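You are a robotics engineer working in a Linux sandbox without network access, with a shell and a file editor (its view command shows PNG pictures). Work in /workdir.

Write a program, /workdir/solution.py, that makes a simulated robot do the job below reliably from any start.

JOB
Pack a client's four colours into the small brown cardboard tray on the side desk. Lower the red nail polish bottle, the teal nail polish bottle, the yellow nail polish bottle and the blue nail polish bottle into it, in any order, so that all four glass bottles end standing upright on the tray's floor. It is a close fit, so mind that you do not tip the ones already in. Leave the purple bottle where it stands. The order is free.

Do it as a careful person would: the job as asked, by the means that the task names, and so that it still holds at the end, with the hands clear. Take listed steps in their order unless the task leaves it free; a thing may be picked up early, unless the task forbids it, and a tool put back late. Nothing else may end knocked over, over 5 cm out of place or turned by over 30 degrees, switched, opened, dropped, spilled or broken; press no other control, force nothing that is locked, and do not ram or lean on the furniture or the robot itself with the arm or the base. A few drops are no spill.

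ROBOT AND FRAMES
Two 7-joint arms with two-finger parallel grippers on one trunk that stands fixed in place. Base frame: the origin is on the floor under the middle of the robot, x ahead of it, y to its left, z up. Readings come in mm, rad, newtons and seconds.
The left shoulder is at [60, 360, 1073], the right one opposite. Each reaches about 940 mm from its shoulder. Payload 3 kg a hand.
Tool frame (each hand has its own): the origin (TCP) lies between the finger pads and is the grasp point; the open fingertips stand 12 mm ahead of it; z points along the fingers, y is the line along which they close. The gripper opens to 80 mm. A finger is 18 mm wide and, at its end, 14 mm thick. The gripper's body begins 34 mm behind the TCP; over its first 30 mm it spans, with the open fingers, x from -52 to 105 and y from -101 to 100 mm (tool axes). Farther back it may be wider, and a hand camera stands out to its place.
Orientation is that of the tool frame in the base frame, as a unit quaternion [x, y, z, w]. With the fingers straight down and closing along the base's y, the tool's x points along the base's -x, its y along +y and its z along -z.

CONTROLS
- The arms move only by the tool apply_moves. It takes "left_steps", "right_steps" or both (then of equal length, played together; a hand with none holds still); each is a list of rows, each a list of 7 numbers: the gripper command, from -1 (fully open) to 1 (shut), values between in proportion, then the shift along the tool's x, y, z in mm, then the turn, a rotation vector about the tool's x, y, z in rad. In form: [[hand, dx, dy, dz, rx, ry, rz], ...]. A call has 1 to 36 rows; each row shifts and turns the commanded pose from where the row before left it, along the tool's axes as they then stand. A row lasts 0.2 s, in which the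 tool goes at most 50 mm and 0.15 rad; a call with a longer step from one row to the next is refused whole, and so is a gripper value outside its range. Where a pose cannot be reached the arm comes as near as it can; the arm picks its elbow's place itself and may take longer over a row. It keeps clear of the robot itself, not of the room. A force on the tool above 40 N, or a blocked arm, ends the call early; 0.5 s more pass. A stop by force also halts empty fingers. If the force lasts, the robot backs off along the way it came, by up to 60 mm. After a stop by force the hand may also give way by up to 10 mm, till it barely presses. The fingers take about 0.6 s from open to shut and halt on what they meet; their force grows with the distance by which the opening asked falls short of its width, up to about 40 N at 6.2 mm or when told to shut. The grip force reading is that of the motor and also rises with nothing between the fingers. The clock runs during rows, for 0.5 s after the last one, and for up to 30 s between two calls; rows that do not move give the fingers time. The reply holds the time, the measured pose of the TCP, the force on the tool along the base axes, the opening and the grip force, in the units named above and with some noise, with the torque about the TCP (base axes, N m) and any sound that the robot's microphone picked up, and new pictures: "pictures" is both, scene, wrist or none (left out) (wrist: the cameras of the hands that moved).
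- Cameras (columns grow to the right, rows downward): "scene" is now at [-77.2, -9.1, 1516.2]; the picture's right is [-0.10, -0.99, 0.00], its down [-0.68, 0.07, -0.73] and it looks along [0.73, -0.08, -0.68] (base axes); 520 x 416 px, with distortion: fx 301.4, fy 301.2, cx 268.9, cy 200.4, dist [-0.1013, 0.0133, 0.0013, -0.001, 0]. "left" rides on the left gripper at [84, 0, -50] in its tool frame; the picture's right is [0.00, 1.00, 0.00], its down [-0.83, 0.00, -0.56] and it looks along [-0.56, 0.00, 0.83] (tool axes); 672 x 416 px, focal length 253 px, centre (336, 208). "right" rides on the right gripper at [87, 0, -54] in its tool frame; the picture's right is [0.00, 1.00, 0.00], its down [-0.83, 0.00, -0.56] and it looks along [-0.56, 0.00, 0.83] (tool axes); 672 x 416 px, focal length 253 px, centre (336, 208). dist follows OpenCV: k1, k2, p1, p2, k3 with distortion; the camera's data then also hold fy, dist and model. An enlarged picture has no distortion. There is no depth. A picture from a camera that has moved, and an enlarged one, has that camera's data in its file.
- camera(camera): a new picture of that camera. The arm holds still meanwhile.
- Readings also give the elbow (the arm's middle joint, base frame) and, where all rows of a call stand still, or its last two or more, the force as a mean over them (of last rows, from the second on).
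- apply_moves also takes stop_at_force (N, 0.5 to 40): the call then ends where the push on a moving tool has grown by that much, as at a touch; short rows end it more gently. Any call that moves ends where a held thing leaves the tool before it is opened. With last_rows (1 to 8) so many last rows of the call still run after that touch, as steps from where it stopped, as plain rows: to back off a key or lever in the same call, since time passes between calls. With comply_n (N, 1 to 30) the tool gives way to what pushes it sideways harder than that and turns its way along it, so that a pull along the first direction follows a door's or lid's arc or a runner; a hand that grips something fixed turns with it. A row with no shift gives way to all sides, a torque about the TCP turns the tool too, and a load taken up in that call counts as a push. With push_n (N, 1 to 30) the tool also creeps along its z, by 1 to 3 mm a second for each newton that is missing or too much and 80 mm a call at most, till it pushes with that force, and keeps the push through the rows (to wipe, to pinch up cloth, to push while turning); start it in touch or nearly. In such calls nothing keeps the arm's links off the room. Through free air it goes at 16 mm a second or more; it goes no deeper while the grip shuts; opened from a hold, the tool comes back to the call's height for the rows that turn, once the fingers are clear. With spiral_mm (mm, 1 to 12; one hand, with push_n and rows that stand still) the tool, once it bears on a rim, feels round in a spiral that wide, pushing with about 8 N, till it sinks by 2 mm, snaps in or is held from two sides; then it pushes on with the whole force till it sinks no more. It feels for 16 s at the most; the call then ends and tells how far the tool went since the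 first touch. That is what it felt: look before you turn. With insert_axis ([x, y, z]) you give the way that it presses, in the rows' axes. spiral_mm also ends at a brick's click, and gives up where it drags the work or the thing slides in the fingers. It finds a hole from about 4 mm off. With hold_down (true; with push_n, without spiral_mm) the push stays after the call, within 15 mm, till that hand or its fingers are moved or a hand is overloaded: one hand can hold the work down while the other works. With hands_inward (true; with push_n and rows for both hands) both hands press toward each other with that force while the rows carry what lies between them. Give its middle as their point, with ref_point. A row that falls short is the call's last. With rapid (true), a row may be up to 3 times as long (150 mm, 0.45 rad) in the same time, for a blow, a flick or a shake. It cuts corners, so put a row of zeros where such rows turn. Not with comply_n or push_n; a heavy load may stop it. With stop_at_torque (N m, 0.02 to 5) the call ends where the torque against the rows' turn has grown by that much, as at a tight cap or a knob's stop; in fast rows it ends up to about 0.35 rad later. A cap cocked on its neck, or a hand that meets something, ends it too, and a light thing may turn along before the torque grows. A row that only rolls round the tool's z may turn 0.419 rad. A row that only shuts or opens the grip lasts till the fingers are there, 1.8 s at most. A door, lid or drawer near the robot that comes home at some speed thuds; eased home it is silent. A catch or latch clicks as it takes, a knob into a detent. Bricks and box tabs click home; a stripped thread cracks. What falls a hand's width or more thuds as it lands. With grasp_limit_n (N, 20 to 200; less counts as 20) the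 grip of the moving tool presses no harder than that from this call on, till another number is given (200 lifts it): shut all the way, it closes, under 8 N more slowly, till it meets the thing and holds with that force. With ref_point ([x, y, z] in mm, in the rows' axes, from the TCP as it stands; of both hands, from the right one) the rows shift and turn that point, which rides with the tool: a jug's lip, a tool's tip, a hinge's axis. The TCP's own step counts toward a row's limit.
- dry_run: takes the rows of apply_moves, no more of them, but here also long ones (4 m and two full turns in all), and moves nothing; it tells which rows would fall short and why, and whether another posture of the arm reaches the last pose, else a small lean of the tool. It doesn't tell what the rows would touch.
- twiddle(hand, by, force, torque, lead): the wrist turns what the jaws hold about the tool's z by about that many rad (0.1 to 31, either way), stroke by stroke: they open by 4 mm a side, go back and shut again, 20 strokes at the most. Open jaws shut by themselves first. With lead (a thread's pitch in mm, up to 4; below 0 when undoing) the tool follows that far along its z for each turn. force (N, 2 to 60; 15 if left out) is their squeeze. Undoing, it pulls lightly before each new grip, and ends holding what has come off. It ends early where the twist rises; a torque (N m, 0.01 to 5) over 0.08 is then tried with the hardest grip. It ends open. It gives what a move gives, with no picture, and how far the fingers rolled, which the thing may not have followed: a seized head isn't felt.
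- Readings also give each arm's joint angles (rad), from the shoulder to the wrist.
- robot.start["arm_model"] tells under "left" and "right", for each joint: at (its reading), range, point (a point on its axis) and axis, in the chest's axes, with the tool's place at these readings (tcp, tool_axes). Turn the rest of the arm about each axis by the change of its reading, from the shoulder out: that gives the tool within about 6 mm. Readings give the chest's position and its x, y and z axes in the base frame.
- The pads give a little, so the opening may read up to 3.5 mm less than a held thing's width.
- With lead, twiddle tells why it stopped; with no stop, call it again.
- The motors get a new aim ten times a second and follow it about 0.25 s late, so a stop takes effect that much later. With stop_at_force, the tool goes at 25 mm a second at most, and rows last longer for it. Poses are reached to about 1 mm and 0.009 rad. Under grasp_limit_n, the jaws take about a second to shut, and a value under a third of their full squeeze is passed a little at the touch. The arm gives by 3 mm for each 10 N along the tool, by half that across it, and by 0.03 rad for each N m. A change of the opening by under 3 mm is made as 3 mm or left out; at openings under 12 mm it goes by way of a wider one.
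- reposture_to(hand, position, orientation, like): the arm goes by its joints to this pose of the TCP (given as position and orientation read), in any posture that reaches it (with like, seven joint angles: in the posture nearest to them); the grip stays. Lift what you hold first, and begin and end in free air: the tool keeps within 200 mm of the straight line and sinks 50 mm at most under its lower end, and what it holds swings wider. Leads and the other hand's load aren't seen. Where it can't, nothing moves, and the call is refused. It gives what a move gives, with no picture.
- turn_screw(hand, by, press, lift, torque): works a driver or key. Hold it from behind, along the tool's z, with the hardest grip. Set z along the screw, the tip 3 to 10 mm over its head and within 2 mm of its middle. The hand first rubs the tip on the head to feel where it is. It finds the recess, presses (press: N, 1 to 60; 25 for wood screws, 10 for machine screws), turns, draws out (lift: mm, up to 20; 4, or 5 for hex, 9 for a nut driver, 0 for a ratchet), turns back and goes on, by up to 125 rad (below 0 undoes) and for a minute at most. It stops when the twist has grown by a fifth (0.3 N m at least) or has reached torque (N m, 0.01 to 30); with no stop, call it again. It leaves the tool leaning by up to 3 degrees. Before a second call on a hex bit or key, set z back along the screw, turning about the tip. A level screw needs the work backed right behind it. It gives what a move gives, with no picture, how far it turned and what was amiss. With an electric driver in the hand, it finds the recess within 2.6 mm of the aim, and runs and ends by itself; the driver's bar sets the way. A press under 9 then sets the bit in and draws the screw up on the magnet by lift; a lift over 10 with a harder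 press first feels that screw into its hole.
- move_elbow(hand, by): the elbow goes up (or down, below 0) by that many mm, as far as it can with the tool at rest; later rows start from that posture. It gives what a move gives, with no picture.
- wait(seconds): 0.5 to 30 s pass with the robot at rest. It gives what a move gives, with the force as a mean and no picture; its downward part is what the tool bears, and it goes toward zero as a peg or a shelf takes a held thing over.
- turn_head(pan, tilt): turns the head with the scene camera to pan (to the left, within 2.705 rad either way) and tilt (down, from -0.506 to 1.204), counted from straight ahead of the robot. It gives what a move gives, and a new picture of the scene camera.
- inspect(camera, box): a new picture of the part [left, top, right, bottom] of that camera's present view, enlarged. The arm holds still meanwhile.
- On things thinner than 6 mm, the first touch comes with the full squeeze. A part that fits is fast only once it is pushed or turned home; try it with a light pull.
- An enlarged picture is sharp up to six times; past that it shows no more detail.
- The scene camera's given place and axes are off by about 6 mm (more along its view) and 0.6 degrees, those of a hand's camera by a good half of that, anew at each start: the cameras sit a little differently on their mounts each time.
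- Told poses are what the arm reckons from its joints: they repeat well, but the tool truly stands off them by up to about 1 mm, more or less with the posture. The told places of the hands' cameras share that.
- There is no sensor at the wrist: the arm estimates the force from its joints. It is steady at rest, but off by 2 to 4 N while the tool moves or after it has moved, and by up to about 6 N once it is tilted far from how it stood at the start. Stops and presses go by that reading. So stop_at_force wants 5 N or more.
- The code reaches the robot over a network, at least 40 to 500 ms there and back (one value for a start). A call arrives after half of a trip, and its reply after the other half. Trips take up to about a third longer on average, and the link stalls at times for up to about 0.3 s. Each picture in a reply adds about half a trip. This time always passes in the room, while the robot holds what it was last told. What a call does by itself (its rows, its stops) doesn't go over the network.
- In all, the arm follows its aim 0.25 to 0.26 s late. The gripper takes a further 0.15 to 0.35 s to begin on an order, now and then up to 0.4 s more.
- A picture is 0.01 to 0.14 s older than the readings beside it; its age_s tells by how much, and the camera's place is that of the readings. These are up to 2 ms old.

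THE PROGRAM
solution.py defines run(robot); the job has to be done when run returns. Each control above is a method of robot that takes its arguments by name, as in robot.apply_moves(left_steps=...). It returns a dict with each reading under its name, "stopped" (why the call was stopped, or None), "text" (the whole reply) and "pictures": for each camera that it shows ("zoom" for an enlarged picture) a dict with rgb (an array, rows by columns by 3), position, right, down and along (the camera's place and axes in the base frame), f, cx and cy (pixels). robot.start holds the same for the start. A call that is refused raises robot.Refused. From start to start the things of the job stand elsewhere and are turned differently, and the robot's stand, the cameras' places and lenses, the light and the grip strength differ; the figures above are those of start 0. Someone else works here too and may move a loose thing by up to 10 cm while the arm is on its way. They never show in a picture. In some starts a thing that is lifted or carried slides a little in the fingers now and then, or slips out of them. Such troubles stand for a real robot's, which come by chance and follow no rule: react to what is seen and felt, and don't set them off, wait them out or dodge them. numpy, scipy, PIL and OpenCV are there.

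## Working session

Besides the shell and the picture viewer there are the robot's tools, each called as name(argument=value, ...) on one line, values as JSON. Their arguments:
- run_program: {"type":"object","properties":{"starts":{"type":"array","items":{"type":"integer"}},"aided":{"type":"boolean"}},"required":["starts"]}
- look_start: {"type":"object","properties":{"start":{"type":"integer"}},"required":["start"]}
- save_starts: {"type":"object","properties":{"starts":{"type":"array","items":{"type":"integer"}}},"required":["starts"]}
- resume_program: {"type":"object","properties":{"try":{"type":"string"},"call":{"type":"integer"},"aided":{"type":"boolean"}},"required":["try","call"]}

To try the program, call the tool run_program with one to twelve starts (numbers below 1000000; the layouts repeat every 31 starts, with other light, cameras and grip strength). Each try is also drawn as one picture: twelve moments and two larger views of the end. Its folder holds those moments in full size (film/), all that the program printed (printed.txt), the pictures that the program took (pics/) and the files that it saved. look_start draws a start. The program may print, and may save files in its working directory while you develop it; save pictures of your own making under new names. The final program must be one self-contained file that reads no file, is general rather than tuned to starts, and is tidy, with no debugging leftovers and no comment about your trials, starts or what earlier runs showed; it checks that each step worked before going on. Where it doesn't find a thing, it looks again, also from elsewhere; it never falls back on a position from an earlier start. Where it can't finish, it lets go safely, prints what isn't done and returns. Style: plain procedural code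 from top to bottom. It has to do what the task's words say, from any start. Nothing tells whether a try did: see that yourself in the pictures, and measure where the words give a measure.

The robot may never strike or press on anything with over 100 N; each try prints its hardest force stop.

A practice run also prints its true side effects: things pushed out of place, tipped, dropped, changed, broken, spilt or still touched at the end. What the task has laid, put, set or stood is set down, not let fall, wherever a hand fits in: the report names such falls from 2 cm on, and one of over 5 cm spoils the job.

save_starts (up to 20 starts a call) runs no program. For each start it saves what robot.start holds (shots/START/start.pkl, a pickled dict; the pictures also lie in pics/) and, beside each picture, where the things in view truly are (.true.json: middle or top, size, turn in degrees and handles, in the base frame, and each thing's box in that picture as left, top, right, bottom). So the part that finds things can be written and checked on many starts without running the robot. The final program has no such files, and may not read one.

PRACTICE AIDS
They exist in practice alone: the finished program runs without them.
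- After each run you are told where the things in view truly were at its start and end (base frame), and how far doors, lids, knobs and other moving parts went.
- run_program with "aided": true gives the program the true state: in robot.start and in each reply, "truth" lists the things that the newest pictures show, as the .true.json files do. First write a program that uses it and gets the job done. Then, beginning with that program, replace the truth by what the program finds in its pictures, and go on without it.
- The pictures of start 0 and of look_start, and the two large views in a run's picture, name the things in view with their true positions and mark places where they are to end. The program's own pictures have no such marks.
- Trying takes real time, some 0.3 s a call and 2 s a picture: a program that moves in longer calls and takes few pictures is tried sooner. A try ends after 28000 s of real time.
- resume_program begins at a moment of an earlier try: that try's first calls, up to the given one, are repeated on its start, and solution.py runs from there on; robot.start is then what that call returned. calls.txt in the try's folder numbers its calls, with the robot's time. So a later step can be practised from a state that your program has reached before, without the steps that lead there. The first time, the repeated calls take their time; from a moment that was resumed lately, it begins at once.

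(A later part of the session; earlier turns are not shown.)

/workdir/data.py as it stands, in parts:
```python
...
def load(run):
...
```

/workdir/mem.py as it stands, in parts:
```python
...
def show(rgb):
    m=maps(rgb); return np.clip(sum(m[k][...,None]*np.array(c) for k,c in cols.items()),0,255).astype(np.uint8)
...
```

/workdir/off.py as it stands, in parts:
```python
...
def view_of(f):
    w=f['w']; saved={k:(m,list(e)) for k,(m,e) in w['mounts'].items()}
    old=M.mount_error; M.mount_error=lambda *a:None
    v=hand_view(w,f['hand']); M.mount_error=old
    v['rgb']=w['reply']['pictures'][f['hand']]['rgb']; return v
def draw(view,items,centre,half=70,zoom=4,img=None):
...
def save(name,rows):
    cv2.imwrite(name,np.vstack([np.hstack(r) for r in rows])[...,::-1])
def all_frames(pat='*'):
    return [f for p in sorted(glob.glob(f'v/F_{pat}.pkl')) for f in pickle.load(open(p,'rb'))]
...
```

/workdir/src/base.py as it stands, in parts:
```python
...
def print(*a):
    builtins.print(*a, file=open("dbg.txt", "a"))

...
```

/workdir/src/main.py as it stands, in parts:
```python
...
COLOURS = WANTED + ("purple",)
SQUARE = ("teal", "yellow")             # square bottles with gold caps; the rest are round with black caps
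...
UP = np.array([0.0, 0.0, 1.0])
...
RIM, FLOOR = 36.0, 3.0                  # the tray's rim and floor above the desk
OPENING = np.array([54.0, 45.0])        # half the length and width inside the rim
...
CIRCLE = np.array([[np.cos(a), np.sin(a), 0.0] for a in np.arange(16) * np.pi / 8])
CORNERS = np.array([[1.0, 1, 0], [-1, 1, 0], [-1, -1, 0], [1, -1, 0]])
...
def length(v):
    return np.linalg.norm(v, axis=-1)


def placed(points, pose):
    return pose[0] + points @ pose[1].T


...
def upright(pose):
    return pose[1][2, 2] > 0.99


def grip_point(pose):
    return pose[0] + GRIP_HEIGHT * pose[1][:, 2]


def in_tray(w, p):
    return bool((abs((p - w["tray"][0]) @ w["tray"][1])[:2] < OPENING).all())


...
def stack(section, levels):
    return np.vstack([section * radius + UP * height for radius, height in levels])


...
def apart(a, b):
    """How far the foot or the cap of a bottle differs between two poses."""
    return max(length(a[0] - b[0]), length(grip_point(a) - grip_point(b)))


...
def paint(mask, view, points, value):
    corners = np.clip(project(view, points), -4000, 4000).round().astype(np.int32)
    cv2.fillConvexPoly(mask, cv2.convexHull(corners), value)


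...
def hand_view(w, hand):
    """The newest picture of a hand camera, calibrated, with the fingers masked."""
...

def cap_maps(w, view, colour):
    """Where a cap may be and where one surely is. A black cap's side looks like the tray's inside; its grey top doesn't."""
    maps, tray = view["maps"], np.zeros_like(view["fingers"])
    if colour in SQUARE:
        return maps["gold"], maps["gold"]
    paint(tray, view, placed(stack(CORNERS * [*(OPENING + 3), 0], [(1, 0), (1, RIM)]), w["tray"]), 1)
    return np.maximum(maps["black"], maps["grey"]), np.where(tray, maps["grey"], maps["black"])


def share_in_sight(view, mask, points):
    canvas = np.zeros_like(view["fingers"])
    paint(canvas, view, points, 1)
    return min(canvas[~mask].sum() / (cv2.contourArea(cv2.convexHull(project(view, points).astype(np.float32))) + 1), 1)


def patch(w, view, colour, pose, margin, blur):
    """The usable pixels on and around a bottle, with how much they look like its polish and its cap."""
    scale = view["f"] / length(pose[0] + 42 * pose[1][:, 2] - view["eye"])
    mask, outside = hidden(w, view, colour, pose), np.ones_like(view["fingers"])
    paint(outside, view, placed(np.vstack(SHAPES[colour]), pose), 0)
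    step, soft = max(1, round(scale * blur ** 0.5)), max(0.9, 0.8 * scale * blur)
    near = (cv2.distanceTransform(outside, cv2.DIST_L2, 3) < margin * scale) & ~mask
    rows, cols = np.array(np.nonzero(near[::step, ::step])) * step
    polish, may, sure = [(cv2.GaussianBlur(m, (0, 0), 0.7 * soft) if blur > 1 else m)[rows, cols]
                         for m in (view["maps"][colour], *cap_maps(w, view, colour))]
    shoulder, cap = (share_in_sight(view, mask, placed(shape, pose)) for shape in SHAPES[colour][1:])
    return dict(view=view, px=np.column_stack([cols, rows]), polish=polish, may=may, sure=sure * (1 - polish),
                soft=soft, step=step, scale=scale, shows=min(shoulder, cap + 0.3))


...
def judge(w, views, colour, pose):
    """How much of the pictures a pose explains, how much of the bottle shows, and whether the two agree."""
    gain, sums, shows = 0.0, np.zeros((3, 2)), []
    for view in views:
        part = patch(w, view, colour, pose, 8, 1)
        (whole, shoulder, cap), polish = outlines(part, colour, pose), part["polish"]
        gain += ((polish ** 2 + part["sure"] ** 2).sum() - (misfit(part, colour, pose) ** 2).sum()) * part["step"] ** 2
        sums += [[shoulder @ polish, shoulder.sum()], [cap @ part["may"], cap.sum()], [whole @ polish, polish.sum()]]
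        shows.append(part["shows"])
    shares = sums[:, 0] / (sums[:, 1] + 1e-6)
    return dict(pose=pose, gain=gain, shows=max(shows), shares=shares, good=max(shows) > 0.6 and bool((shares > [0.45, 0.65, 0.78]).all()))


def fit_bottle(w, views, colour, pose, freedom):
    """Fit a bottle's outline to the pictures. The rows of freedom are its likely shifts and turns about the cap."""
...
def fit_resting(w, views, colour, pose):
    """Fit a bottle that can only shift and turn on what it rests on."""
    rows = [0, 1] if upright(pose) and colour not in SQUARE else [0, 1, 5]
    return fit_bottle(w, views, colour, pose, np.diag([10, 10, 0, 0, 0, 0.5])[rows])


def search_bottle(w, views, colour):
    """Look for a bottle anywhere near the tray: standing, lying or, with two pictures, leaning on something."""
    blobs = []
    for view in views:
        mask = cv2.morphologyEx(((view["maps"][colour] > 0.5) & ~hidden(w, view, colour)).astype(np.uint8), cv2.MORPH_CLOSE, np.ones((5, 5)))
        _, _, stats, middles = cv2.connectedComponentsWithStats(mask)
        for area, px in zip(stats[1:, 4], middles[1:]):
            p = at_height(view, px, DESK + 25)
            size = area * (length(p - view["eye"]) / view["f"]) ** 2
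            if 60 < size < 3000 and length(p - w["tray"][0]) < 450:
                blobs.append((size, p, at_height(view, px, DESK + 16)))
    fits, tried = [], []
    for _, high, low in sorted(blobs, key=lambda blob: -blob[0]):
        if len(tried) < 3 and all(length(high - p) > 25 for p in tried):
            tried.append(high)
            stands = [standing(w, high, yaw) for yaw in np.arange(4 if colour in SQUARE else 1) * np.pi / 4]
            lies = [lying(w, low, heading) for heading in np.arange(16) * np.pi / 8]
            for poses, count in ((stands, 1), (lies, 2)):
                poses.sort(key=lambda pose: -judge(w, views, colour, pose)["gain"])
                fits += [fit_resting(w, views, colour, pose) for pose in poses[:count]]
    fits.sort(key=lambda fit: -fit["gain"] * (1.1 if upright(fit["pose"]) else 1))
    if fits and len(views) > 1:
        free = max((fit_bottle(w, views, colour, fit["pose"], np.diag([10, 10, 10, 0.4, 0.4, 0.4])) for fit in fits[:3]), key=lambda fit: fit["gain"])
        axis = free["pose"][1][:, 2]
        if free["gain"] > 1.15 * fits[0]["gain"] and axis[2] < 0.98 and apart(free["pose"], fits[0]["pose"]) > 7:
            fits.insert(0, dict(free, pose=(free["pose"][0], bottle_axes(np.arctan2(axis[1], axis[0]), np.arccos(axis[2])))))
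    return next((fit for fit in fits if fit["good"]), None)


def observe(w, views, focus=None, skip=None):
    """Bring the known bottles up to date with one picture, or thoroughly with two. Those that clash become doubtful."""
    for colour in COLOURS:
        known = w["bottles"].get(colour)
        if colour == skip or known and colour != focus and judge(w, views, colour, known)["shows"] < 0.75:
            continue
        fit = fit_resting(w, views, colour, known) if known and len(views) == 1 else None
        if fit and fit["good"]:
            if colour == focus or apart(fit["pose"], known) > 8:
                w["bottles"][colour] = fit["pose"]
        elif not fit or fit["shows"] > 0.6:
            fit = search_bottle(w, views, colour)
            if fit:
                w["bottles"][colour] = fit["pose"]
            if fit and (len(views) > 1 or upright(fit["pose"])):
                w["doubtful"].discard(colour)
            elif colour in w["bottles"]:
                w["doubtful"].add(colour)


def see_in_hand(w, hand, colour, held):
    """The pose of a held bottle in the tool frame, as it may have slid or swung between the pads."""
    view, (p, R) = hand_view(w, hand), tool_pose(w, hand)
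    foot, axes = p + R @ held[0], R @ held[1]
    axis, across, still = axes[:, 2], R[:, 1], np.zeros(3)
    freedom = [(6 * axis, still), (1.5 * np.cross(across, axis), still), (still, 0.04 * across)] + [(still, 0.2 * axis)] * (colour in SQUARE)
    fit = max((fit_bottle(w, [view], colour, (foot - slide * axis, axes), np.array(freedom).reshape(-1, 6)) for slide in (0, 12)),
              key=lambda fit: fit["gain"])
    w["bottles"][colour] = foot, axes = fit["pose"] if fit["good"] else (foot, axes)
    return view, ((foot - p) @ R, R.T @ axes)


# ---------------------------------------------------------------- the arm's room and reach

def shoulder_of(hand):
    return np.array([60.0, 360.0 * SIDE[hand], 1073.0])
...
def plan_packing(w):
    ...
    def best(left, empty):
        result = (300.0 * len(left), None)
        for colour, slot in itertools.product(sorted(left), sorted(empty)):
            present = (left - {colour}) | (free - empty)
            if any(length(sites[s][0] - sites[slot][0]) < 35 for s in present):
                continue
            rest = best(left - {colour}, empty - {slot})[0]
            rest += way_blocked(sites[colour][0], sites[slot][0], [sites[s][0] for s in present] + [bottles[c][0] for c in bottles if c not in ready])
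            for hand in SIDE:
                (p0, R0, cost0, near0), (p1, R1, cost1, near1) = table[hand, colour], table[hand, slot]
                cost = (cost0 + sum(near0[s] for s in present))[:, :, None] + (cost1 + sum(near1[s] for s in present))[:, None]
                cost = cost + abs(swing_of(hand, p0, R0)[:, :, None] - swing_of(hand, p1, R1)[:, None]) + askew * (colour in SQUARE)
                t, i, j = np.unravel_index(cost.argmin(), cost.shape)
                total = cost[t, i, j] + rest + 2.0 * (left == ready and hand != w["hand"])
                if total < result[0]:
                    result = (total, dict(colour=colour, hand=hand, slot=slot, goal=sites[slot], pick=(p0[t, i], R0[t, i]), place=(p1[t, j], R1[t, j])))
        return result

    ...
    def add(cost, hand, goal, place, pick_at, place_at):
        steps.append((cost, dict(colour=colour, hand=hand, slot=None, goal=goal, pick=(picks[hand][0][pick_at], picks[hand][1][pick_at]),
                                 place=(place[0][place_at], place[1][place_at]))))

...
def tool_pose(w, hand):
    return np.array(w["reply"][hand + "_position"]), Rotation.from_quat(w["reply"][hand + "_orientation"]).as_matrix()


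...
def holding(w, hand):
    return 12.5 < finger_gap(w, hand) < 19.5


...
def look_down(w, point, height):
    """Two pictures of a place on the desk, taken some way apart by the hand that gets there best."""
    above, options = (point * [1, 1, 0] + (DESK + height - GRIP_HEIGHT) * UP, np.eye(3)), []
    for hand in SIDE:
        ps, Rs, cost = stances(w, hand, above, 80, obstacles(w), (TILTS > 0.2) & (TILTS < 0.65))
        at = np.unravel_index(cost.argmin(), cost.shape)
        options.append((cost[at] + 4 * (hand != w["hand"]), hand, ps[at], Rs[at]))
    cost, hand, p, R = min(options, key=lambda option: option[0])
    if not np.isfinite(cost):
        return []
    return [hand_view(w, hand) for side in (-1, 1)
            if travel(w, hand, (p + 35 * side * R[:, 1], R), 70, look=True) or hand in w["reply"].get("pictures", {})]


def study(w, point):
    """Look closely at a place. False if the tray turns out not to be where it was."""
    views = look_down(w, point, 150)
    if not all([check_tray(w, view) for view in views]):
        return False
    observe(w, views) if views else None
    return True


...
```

View /workdir/v/a.png

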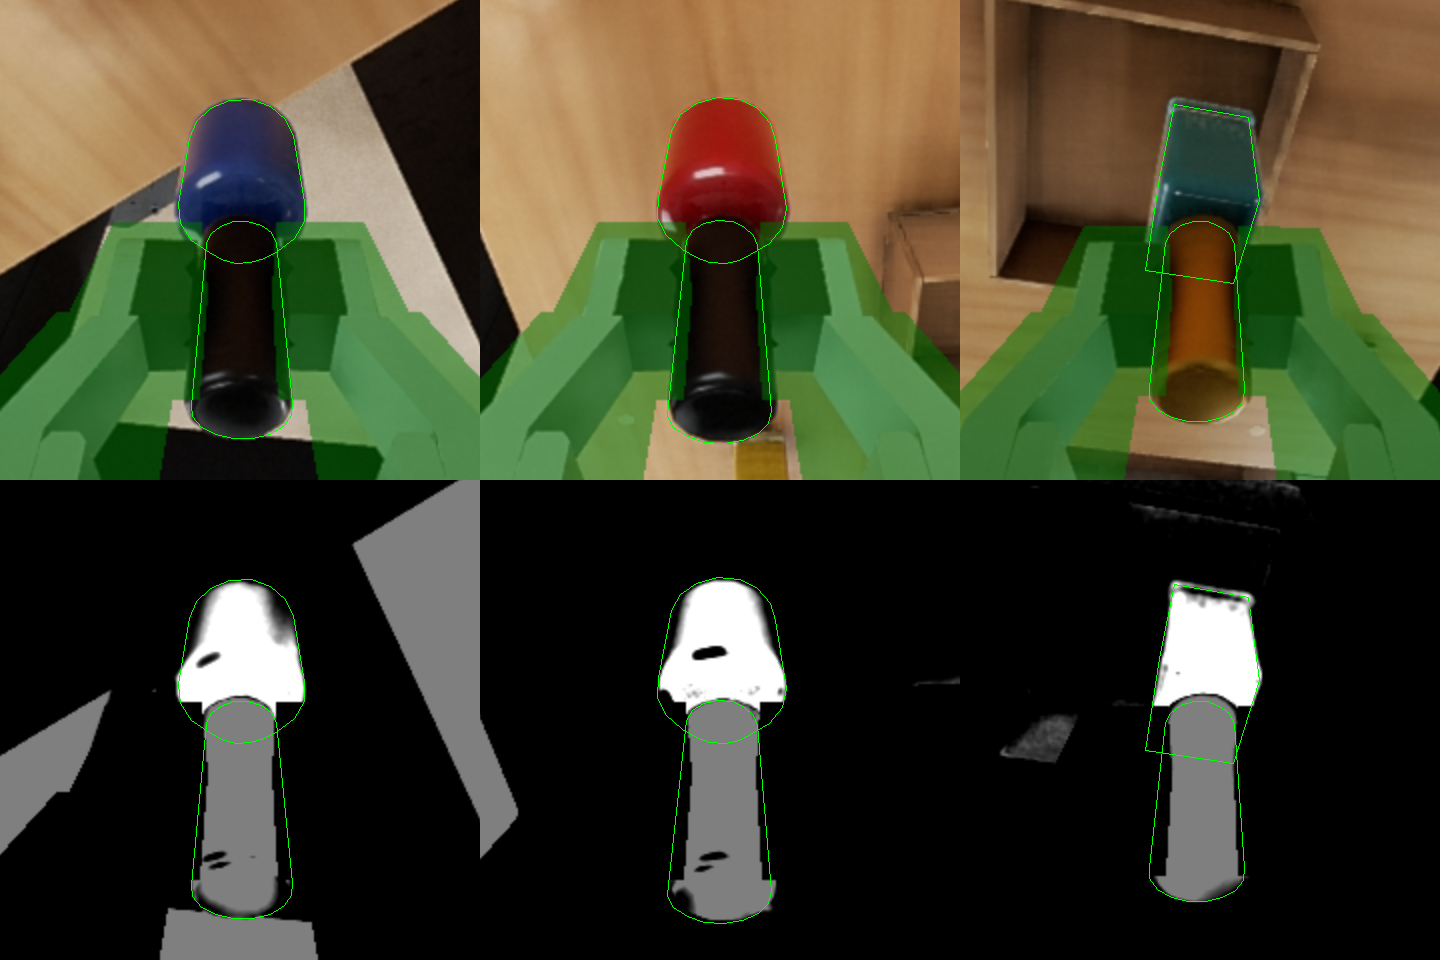

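```bash
cd /workdir && python3 - <<'EOF'
s=open('src/main.py').read()
s=s.replace('''freedom = [(6 * axis, still), (1.5 * np.cross(across, axis), still), (still, 0.04 * across)] + [(still, 0.2 * axis)] * (colour in SQUARE)''','''freedom = [(6 * axis, still), (still, 0.02 * across)] + [(still, 0.2 * axis)] * (colour in SQUARE)''')
open('src/main.py','w').write(s)
EOF
export OMP_NUM_THREADS=1 OPENBLAS_NUM_THREADS=1; time python3 ev4.py
```

```text
red 0 20 [ 0.7 -0.6 -0.   0.5  0.4] [0.8 0.9 0.  0.6 0.2] [2.6 2.7 0.  1.7 0.7]
red 7 20 [ 0.5 -0.4 -0.   0.4  0.4] [0.4 0.6 0.  0.4 0.2] [1.3 1.4 0.  1.  0.8]
red 14 20 [ 0.5 -0.4 -0.   0.3  0.4] [0.5 0.6 0.  0.5 0.2] [1.7 1.8 0.  1.3 0.8]
teal 0 20 [ 0.8  0.  -0.   0.9  0.5] [1.  0.8 0.  0.9 0.2] [3.2 1.6 0.  3.  0.9]
teal 7 20 [0.6 0.2 0.  0.7 0.5] [0.9 0.4 0.  0.8 0.3] [2.3 1.2 0.  2.2 1. ]
teal 14 20 [0.6 0.3 0.  0.7 0.5] [0.9 0.6 0.  0.8 0.2] [2.5 1.2 0.  2.4 0.8]
yellow 0 20 [0.9 0.1 0.  1.  0.4] [1.2 0.9 0.  1.1 0.2] [3.3 1.8 0.  3.1 0.7]
yellow 7 20 [0.8 0.2 0.  0.8 0.4] [1.  0.6 0.  0.9 0.1] [2.3 1.5 0.  2.3 0.7]
yellow 14 20 [0.9 0.  0.  0.9 0.4] [1.  0.5 0.  0.9 0.2] [2.4 0.9 0.  2.3 0.7]
blue 0 20 [-0.5  0.6  0.  -0.4  0.3] [1.9 0.4 0.  1.9 0.4] [8.2 1.2 0.  8.1 1.8]
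blue 7 20 [-0.9  0.5  0.  -0.8  0.3] [3.4 1.1 0.  3.3 0.4] [12.5  3.8  0.  12.1  1.6]
blue 14 20 [-0.2  0.3  0.  -0.2  0.3] [2.  0.4 0.  2.  0.4] [8.7 1.9 0.  8.5 1.7]
('runs/005_start0', 15, 'yellow', 0) [59.1  3.3 -1.5  0.   3.1  0.6]
('runs/006_start4', 20, 'blue', 7) [ 60.5 -12.5   3.8  -0.  -12.1   1.4]
('runs/006_start6', 19, 'teal', 0) [59.3  3.2 -1.6 -0.   3.   0.5]
('runs/009_start4', 38, 'blue', 0) [58.  -8.2  1.2  0.  -8.1  1.8]
('runs/009_start4', 38, 'blue', 7) [58.  -9.   2.5  0.  -8.7  1.6]
('runs/009_start4', 38, 'blue', 14) [58.  -8.7  1.9  0.  -8.5  1.7]
real	0m15.228s
user	0m28.446s
sys	0m0.347s
```

```bash
cd /workdir && python3 - <<'EOF'
s=open('src/main.py').read()
s=s.replace('''    freedom = [(6 * axis, still), (still, 0.02 * across)]''','''    paint(view["fingers"], view, placed(stack(CIRCLE, [(12, 72), (12, 100)]), (foot, axes)), 1)
    freedom = [(6 * axis, still), (still, 0.02 * across)]''')
open('src/main.py','w').write(s)
EOF
export OMP_NUM_THREADS=1 OPENBLAS_NUM_THREADS=1; time python3 ev4.py
```

```text
red 0 20 [ 0.3 -0.3  0.   0.2  0.1] [1.  0.9 0.  0.9 0.1] [2.8 1.9 0.  2.6 0.4]
red 7 20 [-0.3  0.1  0.  -0.3  0.1] [1.5 0.6 0.  1.4 0.1] [4.  1.3 0.  3.7 0.4]
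red 14 20 [-0.6  0.3  0.  -0.6  0.2] [1.4 0.7 0.  1.3 0.1] [3.5 1.4 0.  3.3 0.4]
teal 0 20 [ 1.6 -0.5 -0.   1.6  0.2] [1.1 0.8 0.  1.  0.1] [3.4 2.3 0.  3.1 0.5]
teal 7 20 [ 1.6 -0.3 -0.   1.5  0.2] [0.8 0.4 0.  0.8 0.1] [3.4 1.  0.  3.3 0.5]
teal 14 20 [0.8 0.1 0.  0.9 0.4] [0.8 0.5 0.  0.7 0.2] [2.5 0.9 0.  2.4 0.8]
yellow 0 20 [ 2.5 -0.5 -0.   2.5  0.2] [2.2 1.1 0.  2.1 0.1] [9.1 2.3 0.  8.9 0.4]
yellow 7 20 [ 2.7 -0.6 -0.   2.6  0.2] [1.4 0.7 0.  1.3 0.1] [5.3 1.7 0.  5.2 0.3]
yellow 14 20 [ 1.2 -0.1  0.   1.2  0.3] [0.7 0.4 0.  0.6 0.2] [2.4 0.9 0.  2.3 0.5]
blue 0 20 [ 0.4  0.3 -0.   0.4  0.1] [1.2 0.7 0.  1.1 0.1] [3.2 1.8 0.  3.1 0.4]
blue 7 20 [ 0.8 -0.1  0.   0.8  0.1] [0.9 0.6 0.  0.8 0.1] [2.5 1.  0.  2.4 0.3]
blue 14 20 [0.1 0.2 0.  0.2 0.3] [0.9 0.3 0.  0.9 0.3] [2.9 0.7 0.  2.8 1.2]
('runs/005_start0', 15, 'yellow', 0) [59.1  6.6 -2.3 -0.   6.3  0.3]
('runs/005_start0', 15, 'yellow', 7) [59.1  5.1 -0.7 -0.   5.1  0.1]
('runs/005_start0', 16, 'yellow', 0) [59.1  9.1 -1.8 -0.   8.9  0. ]
('runs/005_start0', 16, 'yellow', 7) [59.1  5.3 -0.9 -0.   5.2  0.2]
('runs/006_start2', 5, 'yellow', 7) [59.5  3.3 -1.6  0.   2.9  0.1]
('runs/006_start2', 6, 'yellow', 7) [59.9  3.4 -1.7  0.   3.   0.1]
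('runs/006_start2', 16, 'red', 7) [60.7 -4.   1.3  0.  -3.7  0.1]
('runs/006_start2', 16, 'red', 14) [60.7 -3.5  1.2  0.  -3.3  0.2]
('runs/006_start27', 10, 'yellow', 7) [60.3  3.6 -0.2 -0.   3.7  0.1]
('runs/006_start4', 15, 'teal', 0) [60.2  3.4 -2.3 -0.   3.1  0.2]
('runs/006_start5', 6, 'teal', 7) [59.4  3.4 -1.   0.   3.3  0.1]
('runs/006_start5', 11, 'yellow', 0) [59.5  3.8 -1.   0.   3.7  0.4]
('runs/006_start5', 11, 'yellow', 7) [59.5  3.5 -0.7  0.   3.4  0.3]
('runs/006_start6', 19, 'teal', 0) [59.3  3.2 -1.6 -0.   3.   0.5]
('runs/006_start7', 15, 'yellow', 0) [60.9  4.7 -2.3 -0.   4.4  0. ]
('runs/006_start7', 15, 'yellow', 7) [60.9  3.6 -0.8 -0.   3.6  0.2]
('runs/006_start7', 16, 'yellow', 0) [60.2  3.6 -1.2 -0.   3.4  0.2]
('runs/006_start7', 16, 'yellow', 7) [60.2  3.9 -1.2 -0.   3.8  0.2]
('runs/006_start8', 10, 'red', 7) [59.2 -3.1  1.   0.  -3.   0.1]
('runs/006_start8', 10, 'red', 14) [59.2 -3.1  1.4  0.  -2.7  0.2]
('runs/006_start8', 15, 'yellow', 0) [59.2  4.1 -1.9 -0.   3.7  0.1]
('runs/006_start8', 15, 'yellow', 7) [59.2  3.1 -1.2 -0.   2.9  0. ]
('runs/009_start4', 38, 'blue', 0) [58.   3.2 -1.8 -0.   3.1  0.2]
real	0m13.292s
user	0m24.592s
sys	0m0.327s
```

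```bash
cd /workdir && python3 - <<'EOF'
s=open('src/main.py').read()
old=s[s.index('def see_in_hand('):s.index("# ---------------------------------------------------------------- the arm's room")]
new='''def see_in_hand(w, hand, colour, held):
    """The pose of a held bottle in the tool frame, as it may have slid outward or swung between the pads."""
    view, (p, R) = hand_view(w, hand), tool_pose(w, hand)
    foot, axes = p + R @ held[0], R @ held[1]
    axis, still = axes[:, 2], np.zeros(3)
    freedom = np.reshape([(6 * axis, still), (still, 0.03 * R[:, 1])] + [(still, 0.2 * axis)] * (colour in SQUARE), (-1, 6))
    fits = [fit_bottle(w, [view], colour, (foot - slide * axis, axes), freedom) for slide in (0, 12)]
    fits = [fit for fit in fits if fit["good"] and (foot - fit["pose"][0]) @ axis > -2.5]
    if fits:
        foot, axes = max(fits, key=lambda fit: fit["gain"])["pose"]
    w["bottles"][colour] = foot, axes
    return view, ((foot - p) @ R, R.T @ axes)


'''
s=s.replace(old,new)
open('src/main.py','w').write(s)
EOF
export OMP_NUM_THREADS=1 OPENBLAS_NUM_THREADS=1; time python3 ev4.py
cat > ev5.py <<'EOF'
from off import *
from multiprocessing import Pool
def job(p):
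    out=[]; F=pickle.load(open(p,'rb'))
    for f,g in zip(F,F[1:]):
        w=g['w']; h=g['hand']
        if f['hand']!=h or holding(w,h) or holding(f['w'],h): continue
        if max(apart(f['w']['bottles'][c],w['bottles'][c]) for c in COLOURS)>3: continue
        V=[view_of(f),view_of(g)]
        if length(V[0]['eye']-V[1]['eye'])<40: continue
        for c in COLOURS:
            b=w['bottles'][c]
            if judge(w,V,c,b)['shows']<.75: continue
            fit=search_bottle(w,V,c)
            out.append((f['run'],f['n'],c,in_tray(w,b[0]),bool(upright(b)),fit and bool(upright(fit['pose'])),fit and round(apart(fit['pose'],b),1)))
    return out
if __name__=='__main__':
    R=sum(Pool(2).map(job,sorted(glob.glob('v/F_%s.pkl'%(sys.argv[1:] or ['*'])[0]))),[]); print(len(R), np.percentile([r[-1] for r in R if r[-1] is not None],[50,90,100]))
    for r in R:
        if r[4]!=r[5] or r[6]>4 or not r[4]: print(r)
EOF
time python3 ev5.py
```

```text
red 0 20 [ 0.7 -0.7 -0.   0.4  0.7] [0.8 1.1 0.  0.6 0.4] [2.6 2.9 0.  1.7 1.5]
red 7 20 [ 0.5 -0.6 -0.   0.3  0.7] [0.4 0.9 0.  0.5 0.4] [1.3 1.9 0.  1.  1.6]
red 14 20 [ 0.4 -0.5 -0.   0.2  0.7] [0.5 0.8 0.  0.6 0.4] [1.7 2.2 0.  1.3 1.7]
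teal 0 20 [0.8 0.4 0.  0.9 1. ] [1.  0.8 0.  0.9 0.4] [3.1 1.6 0.  3.  1.6]
teal 7 20 [0.6 0.6 0.  0.7 0.9] [0.9 0.6 0.  0.8 0.5] [2.3 1.5 0.1 2.2 1.7]
teal 14 20 [0.6 0.7 0.  0.7 0.9] [0.9 0.7 0.  0.8 0.4] [2.5 1.6 0.  2.4 1.6]
yellow 0 20 [0.9 0.4 0.  1.  0.7] [1.2 0.9 0.  1.1 0.4] [3.2 2.2 0.1 3.1 1.3]
yellow 7 20 [0.8 0.4 0.  0.9 0.8] [1.  0.7 0.  0.9 0.3] [2.2 2.  0.1 2.3 1.2]
yellow 14 20 [0.9 0.4 0.  1.  0.8] [1.  0.6 0.  0.9 0.3] [2.4 1.3 0.1 2.4 1.3]
blue 0 20 [-0.   0.6  0.   0.1  0.4] [0.9 0.5 0.  0.8 0.3] [2.3 1.3 0.  2.2 1.1]
blue 7 20 [-0.3  0.6  0.  -0.2  0.5] [2.2 1.  0.  2.1 0.6] [9.  3.8 0.  8.7 2.8]
blue 14 20 [-0.8  0.7  0.  -0.7  0.7] [3.3 1.1 0.  3.2 0.8] [12.2  4.4  0.  11.7  3.1]
('runs/005_start0', 15, 'yellow', 0) [59.1  3.2 -0.9  0.   3.1  1.1]
('runs/006_start4', 20, 'blue', 14) [ 60.5 -12.2   4.4  -0.  -11.7   2.8]
('runs/006_start6', 19, 'teal', 0) [59.3  3.1 -1.2 -0.   3.   0.8]
('runs/009_start4', 38, 'blue', 7) [58.  -9.   3.8  0.  -8.7  2.8]
('runs/009_start4', 38, 'blue', 14) [58.  -8.7  3.3  0.  -8.4  3.1]
321 [ 1.    2.32 82.1 ]
('runs/005_start0', 0, 'blue', False, True, False, np.float64(82.1))
('runs/005_start0', 17, 'red', True, True, False, np.float64(56.8))
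('runs/005_start3', 0, 'purple', False, True, None, None)
('runs/005_start3', 3, 'yellow', False, True, False, np.float64(60.6))
('runs/006_start1', 13, 'red', False, False, False, np.float64(1.6))
('runs/006_start4', 0, 'blue', False, True, False, np.float64(57.8))
('runs/006_start4', 3, 'blue', False, True, False, np.float64(46.7))
('runs/006_start4', 8, 'teal', False, True, True, np.float64(4.2))
('runs/006_start7', 0, 'teal', False, True, True, np.float64(5.8))
('runs/006_start7', 3, 'teal', False, True, True, np.float64(5.6))
('runs/006_start8', 29, 'blue', False, False, False, np.float64(1.1))
('runs/009_start4', 8, 'blue', False, True, False, np.float64(57.4))
('runs/009_start4', 22, 'teal', True, True, True, np.float64(4.9))
('runs/009_start4', 22, 'yellow', False, True, True, np.float64(9.9))
('runs/009_start4', 22, 'purple', False, True, True, np.float64(9.9))
('runs/009_start4', 44, 'yellow', False, True, True, np.float64(7.0))
('runs/009_start4', 45, 'yellow', False, True, True, np.float64(5.4))
('runs/009_start4', 58, 'teal', True, True, None, None)
real	0m15.569s
user	0m27.891s
sys	0m0.360s

real	3m21.933s
user	6m35.285s
sys	0m0.375s
```

```bash
cd /workdir && cat > t.py <<'EOF'
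from off import *
F=all_frames()
rows=[[],[]]
old=M.fit_resting
for run,n,c in (('runs/005_start0',17,'red'),('runs/005_start3',3,'yellow'),('runs/009_start4',58,'teal'),('runs/005_start3',0,'purple'),('runs/009_start4',8,'blue')):
    i=[i for i,f in enumerate(F) if f['n']==n and f['run']==run][0]; V=[view_of(F[i]),view_of(F[i+1])]; w=F[i+1]['w']; b=w['bottles'][c]
    fits=[]
    def spy(*a): r=old(*a); fits.append(r); return r
    M.fit_resting=spy; r=search_bottle(w,V,c); M.fit_resting=old
    print(run,n,c,[round(judge(w,[v],c,b)['shows'],2) for v in V],judge(w,V,c,b)['gain'])
    for f in fits: print('   ',upright(f['pose']),round(apart(f['pose'],b),1),round(f['gain']),np.round(f['shares'],2),round(f['shows'],2),f['good'])
    for k in (0,1): rows[k].append(draw(V[k],[(c,b,(0,255,0))]+([(c,r['pose'],(255,0,255))] if r else []),grip_point(b)-25*UP,half=75,zoom=2))
save('v/a.png',rows)
EOF
python3 t.py
```

```text
runs/005_start0 17 red [1, np.float64(0.32)] 1450.0254694813975
    True 1.0 1425 [0.72 0.73 0.73] 1 False
    False 56.8 1133 [0.53 0.98 0.88] 1 True
    False 53.6 901 [0.58 0.83 0.66] 1 False
runs/005_start3 3 yellow [np.float64(0.76), np.float64(0.0)] 633.4783775211345
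    True 6.1 663 [0.85 0.56 0.99] 0.84 False
    False 60.6 618 [0.88 0.9  0.79] 1 True
    False 60.7 612 [0.88 0.87 0.8 ] 1 True
runs/009_start4 58 teal [np.float64(0.5), np.float64(0.95)] 1295.3934323374388
    True 1.3 1259 [0.72 0.82 0.77] 0.89 False
    False 58.0 445 [0.55 0.   0.84] 0.31 False
    False 58.4 447 [0.53 0.   0.84] 0.31 False
runs/005_start3 0 purple [np.float64(0.0), 1] 1927.339223001618
runs/009_start4 8 blue [1, np.float64(0.12)] 2314.0696039353043
    True 0.7 2326 [0.92 0.97 0.99] 1 True
    False 57.4 3589 [0.8  0.96 0.89] 1 True
    False 57.3 3589 [0.8  0.96 0.88] 1 True
```

View /workdir/v/a.png

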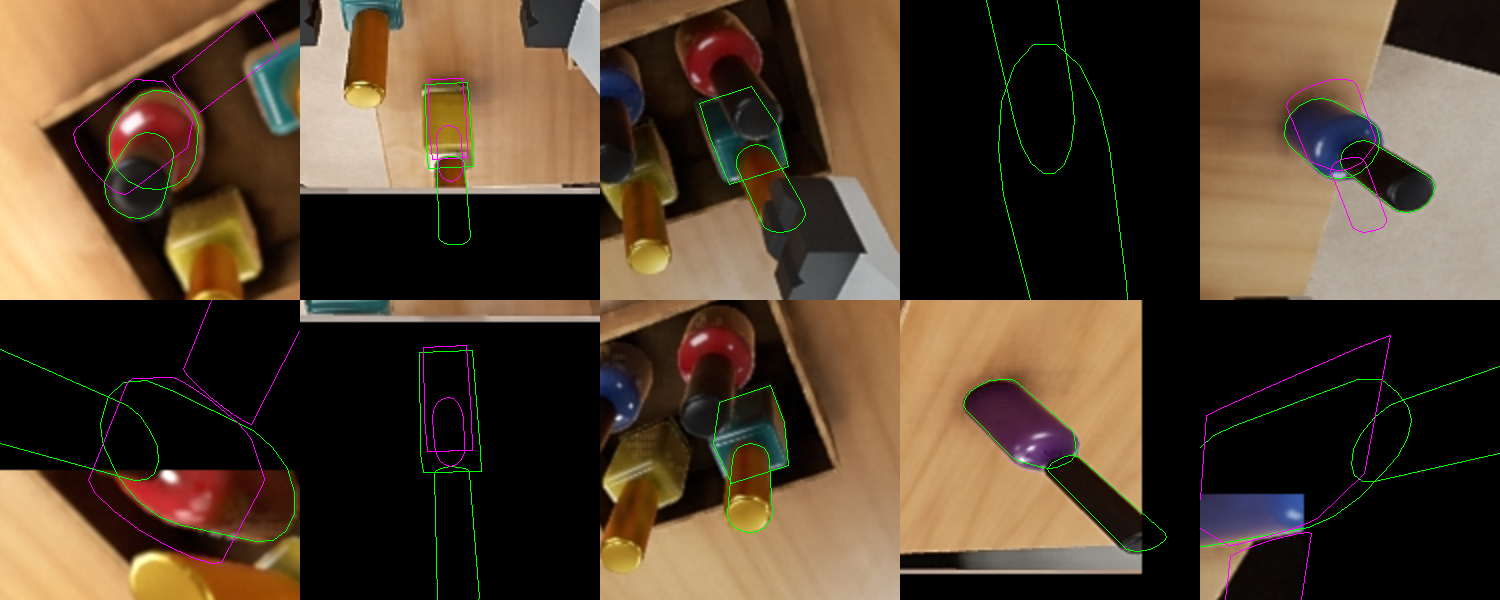

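```bash
cd /workdir && python3 - <<'EOF'
s=open('src/main.py').read()
s=s.replace('''    return next((fit for fit in fits if fit["good"]), None)
''','''    return fits[0] if fits and fits[0]["good"] else None
''')
s=s.replace('[0.45, 0.65, 0.78]','[0.42, 0.62, 0.72]')
old=s[s.index('def observe('):s.index('def see_in_hand(')]
new='''def observe(w, views, focus=None):
    """Bring the bottles up to date: track those that one picture shows, find afresh those that two show.

    A bottle that doesn't agree with the pictures becomes doubtful."""
    for colour in COLOURS:
        known = w["bottles"].get(colour)
        shows = [judge(w, [view], colour, known)["shows"] if known and colour != focus else 1 for view in views]
        if max(shows, default=0) < 0.75:
            continue
        sighted = [view for view, share in zip(views, shows) if share > 0.45]
        fit = fit_resting(w, sighted, colour, known) if known and len(sighted) == 1 else None
        if fit and fit["good"]:
            if colour == focus or apart(fit["pose"], known) > 8:
                w["bottles"][colour] = fit["pose"]
        elif not fit or fit["shows"] > 0.6 or colour == focus:
            fit = search_bottle(w, sighted, colour)
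            if fit:
                w["bottles"][colour] = fit["pose"]
            if fit and (len(sighted) > 1 or upright(fit["pose"])):
                w["doubtful"].discard(colour)
            elif colour in w["bottles"]:
                w["doubtful"].add(colour)


'''
s=s.replace(old,new)
s=s.replace('''    return [hand_view(w, hand) for side in (-1, 1)
''','''    p = p - R @ [60, 0, -38] * [1, 1, 0]
    return [hand_view(w, hand) for side in (-1, 1)
''')
s=s.replace('''    observe(w, views) if views else None
''','''    observe(w, views)
''')
open('src/main.py','w').write(s)
s=open('src/dev.py').read()
s=s.replace('focus=None, skip=None','focus=None')
open('src/dev.py','w').write(s)
s=open('ev5.py').read()
s=s.replace("if judge(w,V,c,b)['shows']<.75: continue","sh=[judge(w,[v],c,b)['shows'] for v in V]\n            if max(sh)<.75 or min(sh)<.45: continue")
open('ev5.py','w').write(s)
EOF
cat src/main.py src/dev.py > solution.py
export OMP_NUM_THREADS=1 OPENBLAS_NUM_THREADS=1; time python3 ev5.py
```

```text
167 [ 0.8  1.9 46.7]
('runs/006_start1', 13, 'red', False, False, False, np.float64(1.6))
('runs/006_start4', 3, 'blue', False, True, False, np.float64(46.7))
('runs/006_start8', 29, 'blue', False, False, False, np.float64(1.1))
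('runs/009_start4', 44, 'yellow', False, True, True, np.float64(7.0))
real	1m58.978s
user	3m37.455s
sys	0m0.351s
```

```bash
cd /workdir && sed -i "s/for run,n,c in (.*/for run,n,c in (('runs\/006_start4',3,'blue'),('runs\/009_start4',44,'yellow')):/" t.py && python3 t.py
```

```text
runs/006_start4 3 blue [1, np.float64(0.51)] 8727.03419230492
    True 0.7 8870 [0.9  0.97 0.97] 1 True
    False 58.1 8206 [0.87 1.   0.83] 1 True
    False 59.0 8125 [0.84 1.   0.84] 1 True
runs/009_start4 44 yellow [np.float64(0.51), 1] 1569.242432568433
    True 7.0 1858 [0.87 0.79 0.95] 1 True
    False 55.4 1264 [0.88 0.95 0.88] 1 True
    False 55.4 1264 [0.88 0.95 0.88] 1 True
    True 84.1 -642 [0.1  0.   0.97] 0.54 False
    False 111.6 452 [0.14 0.93 0.62] 1 False
    False 112.1 452 [0.14 0.93 0.65] 1 False
```

View /workdir/v/a.png

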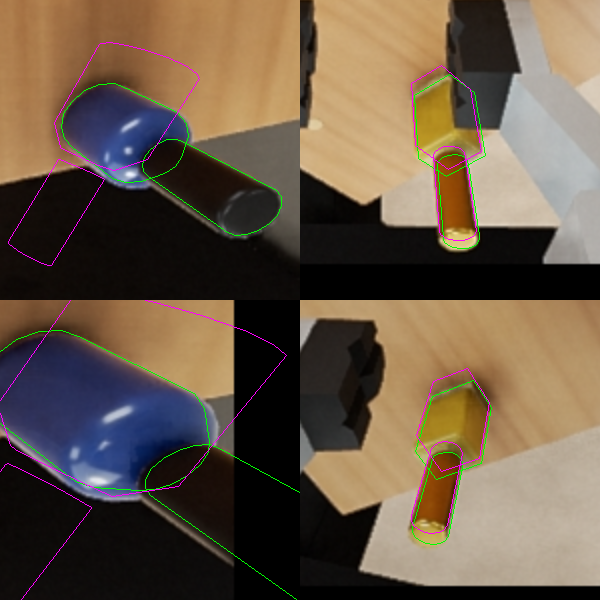

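```bash
cd /workdir && python3 - <<'EOF'
s=open('src/main.py').read()
old=s[s.index('def cap_maps('):s.index('def share_in_sight(')]
new='''def cap_maps(w, view, colour, scale):
    """Where a cap may be and where one surely is. Wide dark areas are no cap, and in the tray only its grey top tells."""
    maps, tray = view["maps"], np.zeros_like(view["fingers"])
    if colour in SQUARE:
        return maps["gold"], maps["gold"]
    paint(tray, view, placed(stack(CORNERS * [*(OPENING + 3), 0], [(1, 0), (1, RIM)]), w["tray"]), 1)
    narrow = cv2.morphologyEx(maps["black"], cv2.MORPH_TOPHAT, np.ones((int(12 * scale) * 2 + 1,) * 2))
    return np.maximum(maps["black"], maps["grey"]), np.where(tray, maps["grey"], narrow)


'''
s=s.replace(old,new).replace('*cap_maps(w, view, colour))','*cap_maps(w, view, colour, scale))')
open('src/main.py','w').write(s)
EOF
export OMP_NUM_THREADS=1 OPENBLAS_NUM_THREADS=1; time python3 ev3.py; python3 ev4.py; python3 ev5.py '006_start[148]'; cat src/main.py src/dev.py > solution.py
```

```text
('blue', False, np.False_) 2 err [1.2 1.3 1.3] [0.85 0.85 0.88] [0.92 0.93 0.94] [0.99 0.99 0.99] bad 0
('blue', False, np.True_) 73 err [0.9 2.  3.2] [0.72 0.77 0.89] [0.88 0.9  0.96] [0.96 0.97 0.98] bad 0
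('blue', True, np.True_) 17 err [1.1 1.7 2.3] [0.69 0.69 0.77] [0.89 0.9  0.93] [0.89 0.9  0.92] bad 0
('purple', False, np.True_) 56 err [1.4 2.4 4.3] [0.75 0.77 0.83] [0.91 0.93 0.96] [0.98 0.99 0.99] bad 0
('red', False, np.False_) 2 err [1.3 1.5 1.6] [0.91 0.91 0.92] [0.91 0.91 0.92] [0.99 0.99 0.99] bad 0
('red', False, np.True_) 39 err [0.6 1.6 2. ] [0.65 0.68 0.77] [0.77 0.78 0.88] [0.96 0.96 0.98] bad 0
('red', True, np.True_) 71 err [1.  2.6 4.4] [0.6  0.64 0.75] [0.78 0.82 0.9 ] [0.81 0.84 0.95] bad 0
('teal', False, np.True_) 51 err [1. 2. 5.] [0.75 0.8  0.9 ] [0.66 0.74 0.86] [0.96 0.97 0.98] bad 0
('teal', True, np.True_) 70 err [1.1 2.3 7. ] [0.61 0.7  0.83] [0.76 0.78 0.87] [0.8  0.82 0.95] bad 0
('yellow', False, np.True_) 24 err [1.1 5.1 7.6] [0.63 0.66 0.79] [0.57 0.68 0.92] [0.93 0.95 0.98] bad 1
('yellow', True, np.True_) 69 err [1.  2.1 3.2] [0.47 0.61 0.82] [0.82 0.85 0.94] [0.82 0.91 0.96] bad 0
runs/005_start0 12 yellow False True 5.1 [0.7  0.67 0.98] 1 243
runs/005_start3 3 yellow False True 5.2 [0.83 0.57 0.99] 0.83 320
runs/006_start7 3 teal False True 5.0 [0.95 0.72 0.97] 1 191
runs/009_start4 22 teal True True 5.2 [0.95 0.81 0.97] 1 259
runs/009_start4 22 yellow False True 7.6 [0.84 0.76 0.97] 0.89 318
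runs/009_start4 26 teal True True 7.0 [0.94 0.83 0.96] 1 258
runs/009_start4 45 yellow False True 5.1 [0.8  0.79 0.96] 1 229
red 0 20 [ 0.7 -0.7 -0.   0.4  0.7] [0.8 1.1 0.  0.6 0.4] [2.6 2.9 0.  1.7 1.5]
red 7 20 [ 0.5 -0.6 -0.   0.3  0.7] [0.4 0.9 0.  0.5 0.4] [1.3 1.9 0.  1.  1.6]
red 14 20 [ 0.4 -0.5 -0.   0.2  0.7] [0.5 0.8 0.  0.6 0.4] [1.7 2.2 0.  1.3 1.7]
teal 0 20 [0.8 0.4 0.  0.9 1. ] [1.  0.8 0.  0.9 0.4] [3.1 1.6 0.  3.  1.6]
teal 7 20 [0.6 0.6 0.  0.7 0.9] [0.9 0.6 0.  0.8 0.5] [2.3 1.5 0.1 2.2 1.7]
teal 14 20 [0.6 0.7 0.  0.7 0.9] [0.9 0.7 0.  0.8 0.4] [2.5 1.6 0.  2.4 1.6]
yellow 0 20 [0.9 0.4 0.  1.  0.7] [1.2 0.9 0.  1.1 0.4] [3.2 2.2 0.1 3.1 1.3]
yellow 7 20 [0.8 0.4 0.  0.9 0.8] [1.  0.7 0.  0.9 0.3] [2.2 2.  0.1 2.3 1.2]
yellow 14 20 [0.9 0.4 0.  1.  0.8] [1.  0.6 0.  0.9 0.3] [2.4 1.3 0.1 2.4 1.3]
blue 0 20 [-0.   0.6  0.   0.1  0.4] [0.9 0.5 0.  0.8 0.3] [2.2 1.3 0.  2.2 1.2]
blue 7 20 [0.2 0.4 0.  0.3 0.3] [0.8 0.6 0.  0.7 0.3] [2.  1.6 0.  2.  0.9]
blue 14 20 [-0.3  0.5 -0.  -0.2  0.6] [2.8 1.  0.  2.7 0.6] [12.2  4.4  0.  11.7  2.8]
('runs/005_start0', 15, 'yellow', 0) [59.1  3.2 -0.9  0.   3.1  1.1]
('runs/006_start4', 20, 'blue', 14) [ 60.5 -12.2   4.4  -0.  -11.7   2.8]
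('runs/006_start6', 19, 'teal', 0) [59.3  3.1 -1.2 -0.   3.   0.8]
45 [0.6  1.22 1.6 ]
('runs/006_start1', 13, 'red', False, False, False, np.float64(1.6))
('runs/006_start8', 29, 'blue', False, False, False, np.float64(1.1))
real	0m19.024s
user	0m35.800s
sys	0m0.347s
```

```bash
cd /workdir && python3 - <<'EOF'
s=open('src/main.py').read()
s=s.replace('''            rest = best(left - {colour}, empty - {slot})[0]
''','''            rest = best(left - {colour}, empty - {slot})[0] + length(sites[colour][0] - sites[slot][0]) / 10
''')
open('src/main.py','w').write(s)
EOF
cat src/main.py src/dev.py > solution.py
```

```text
(no output)
```

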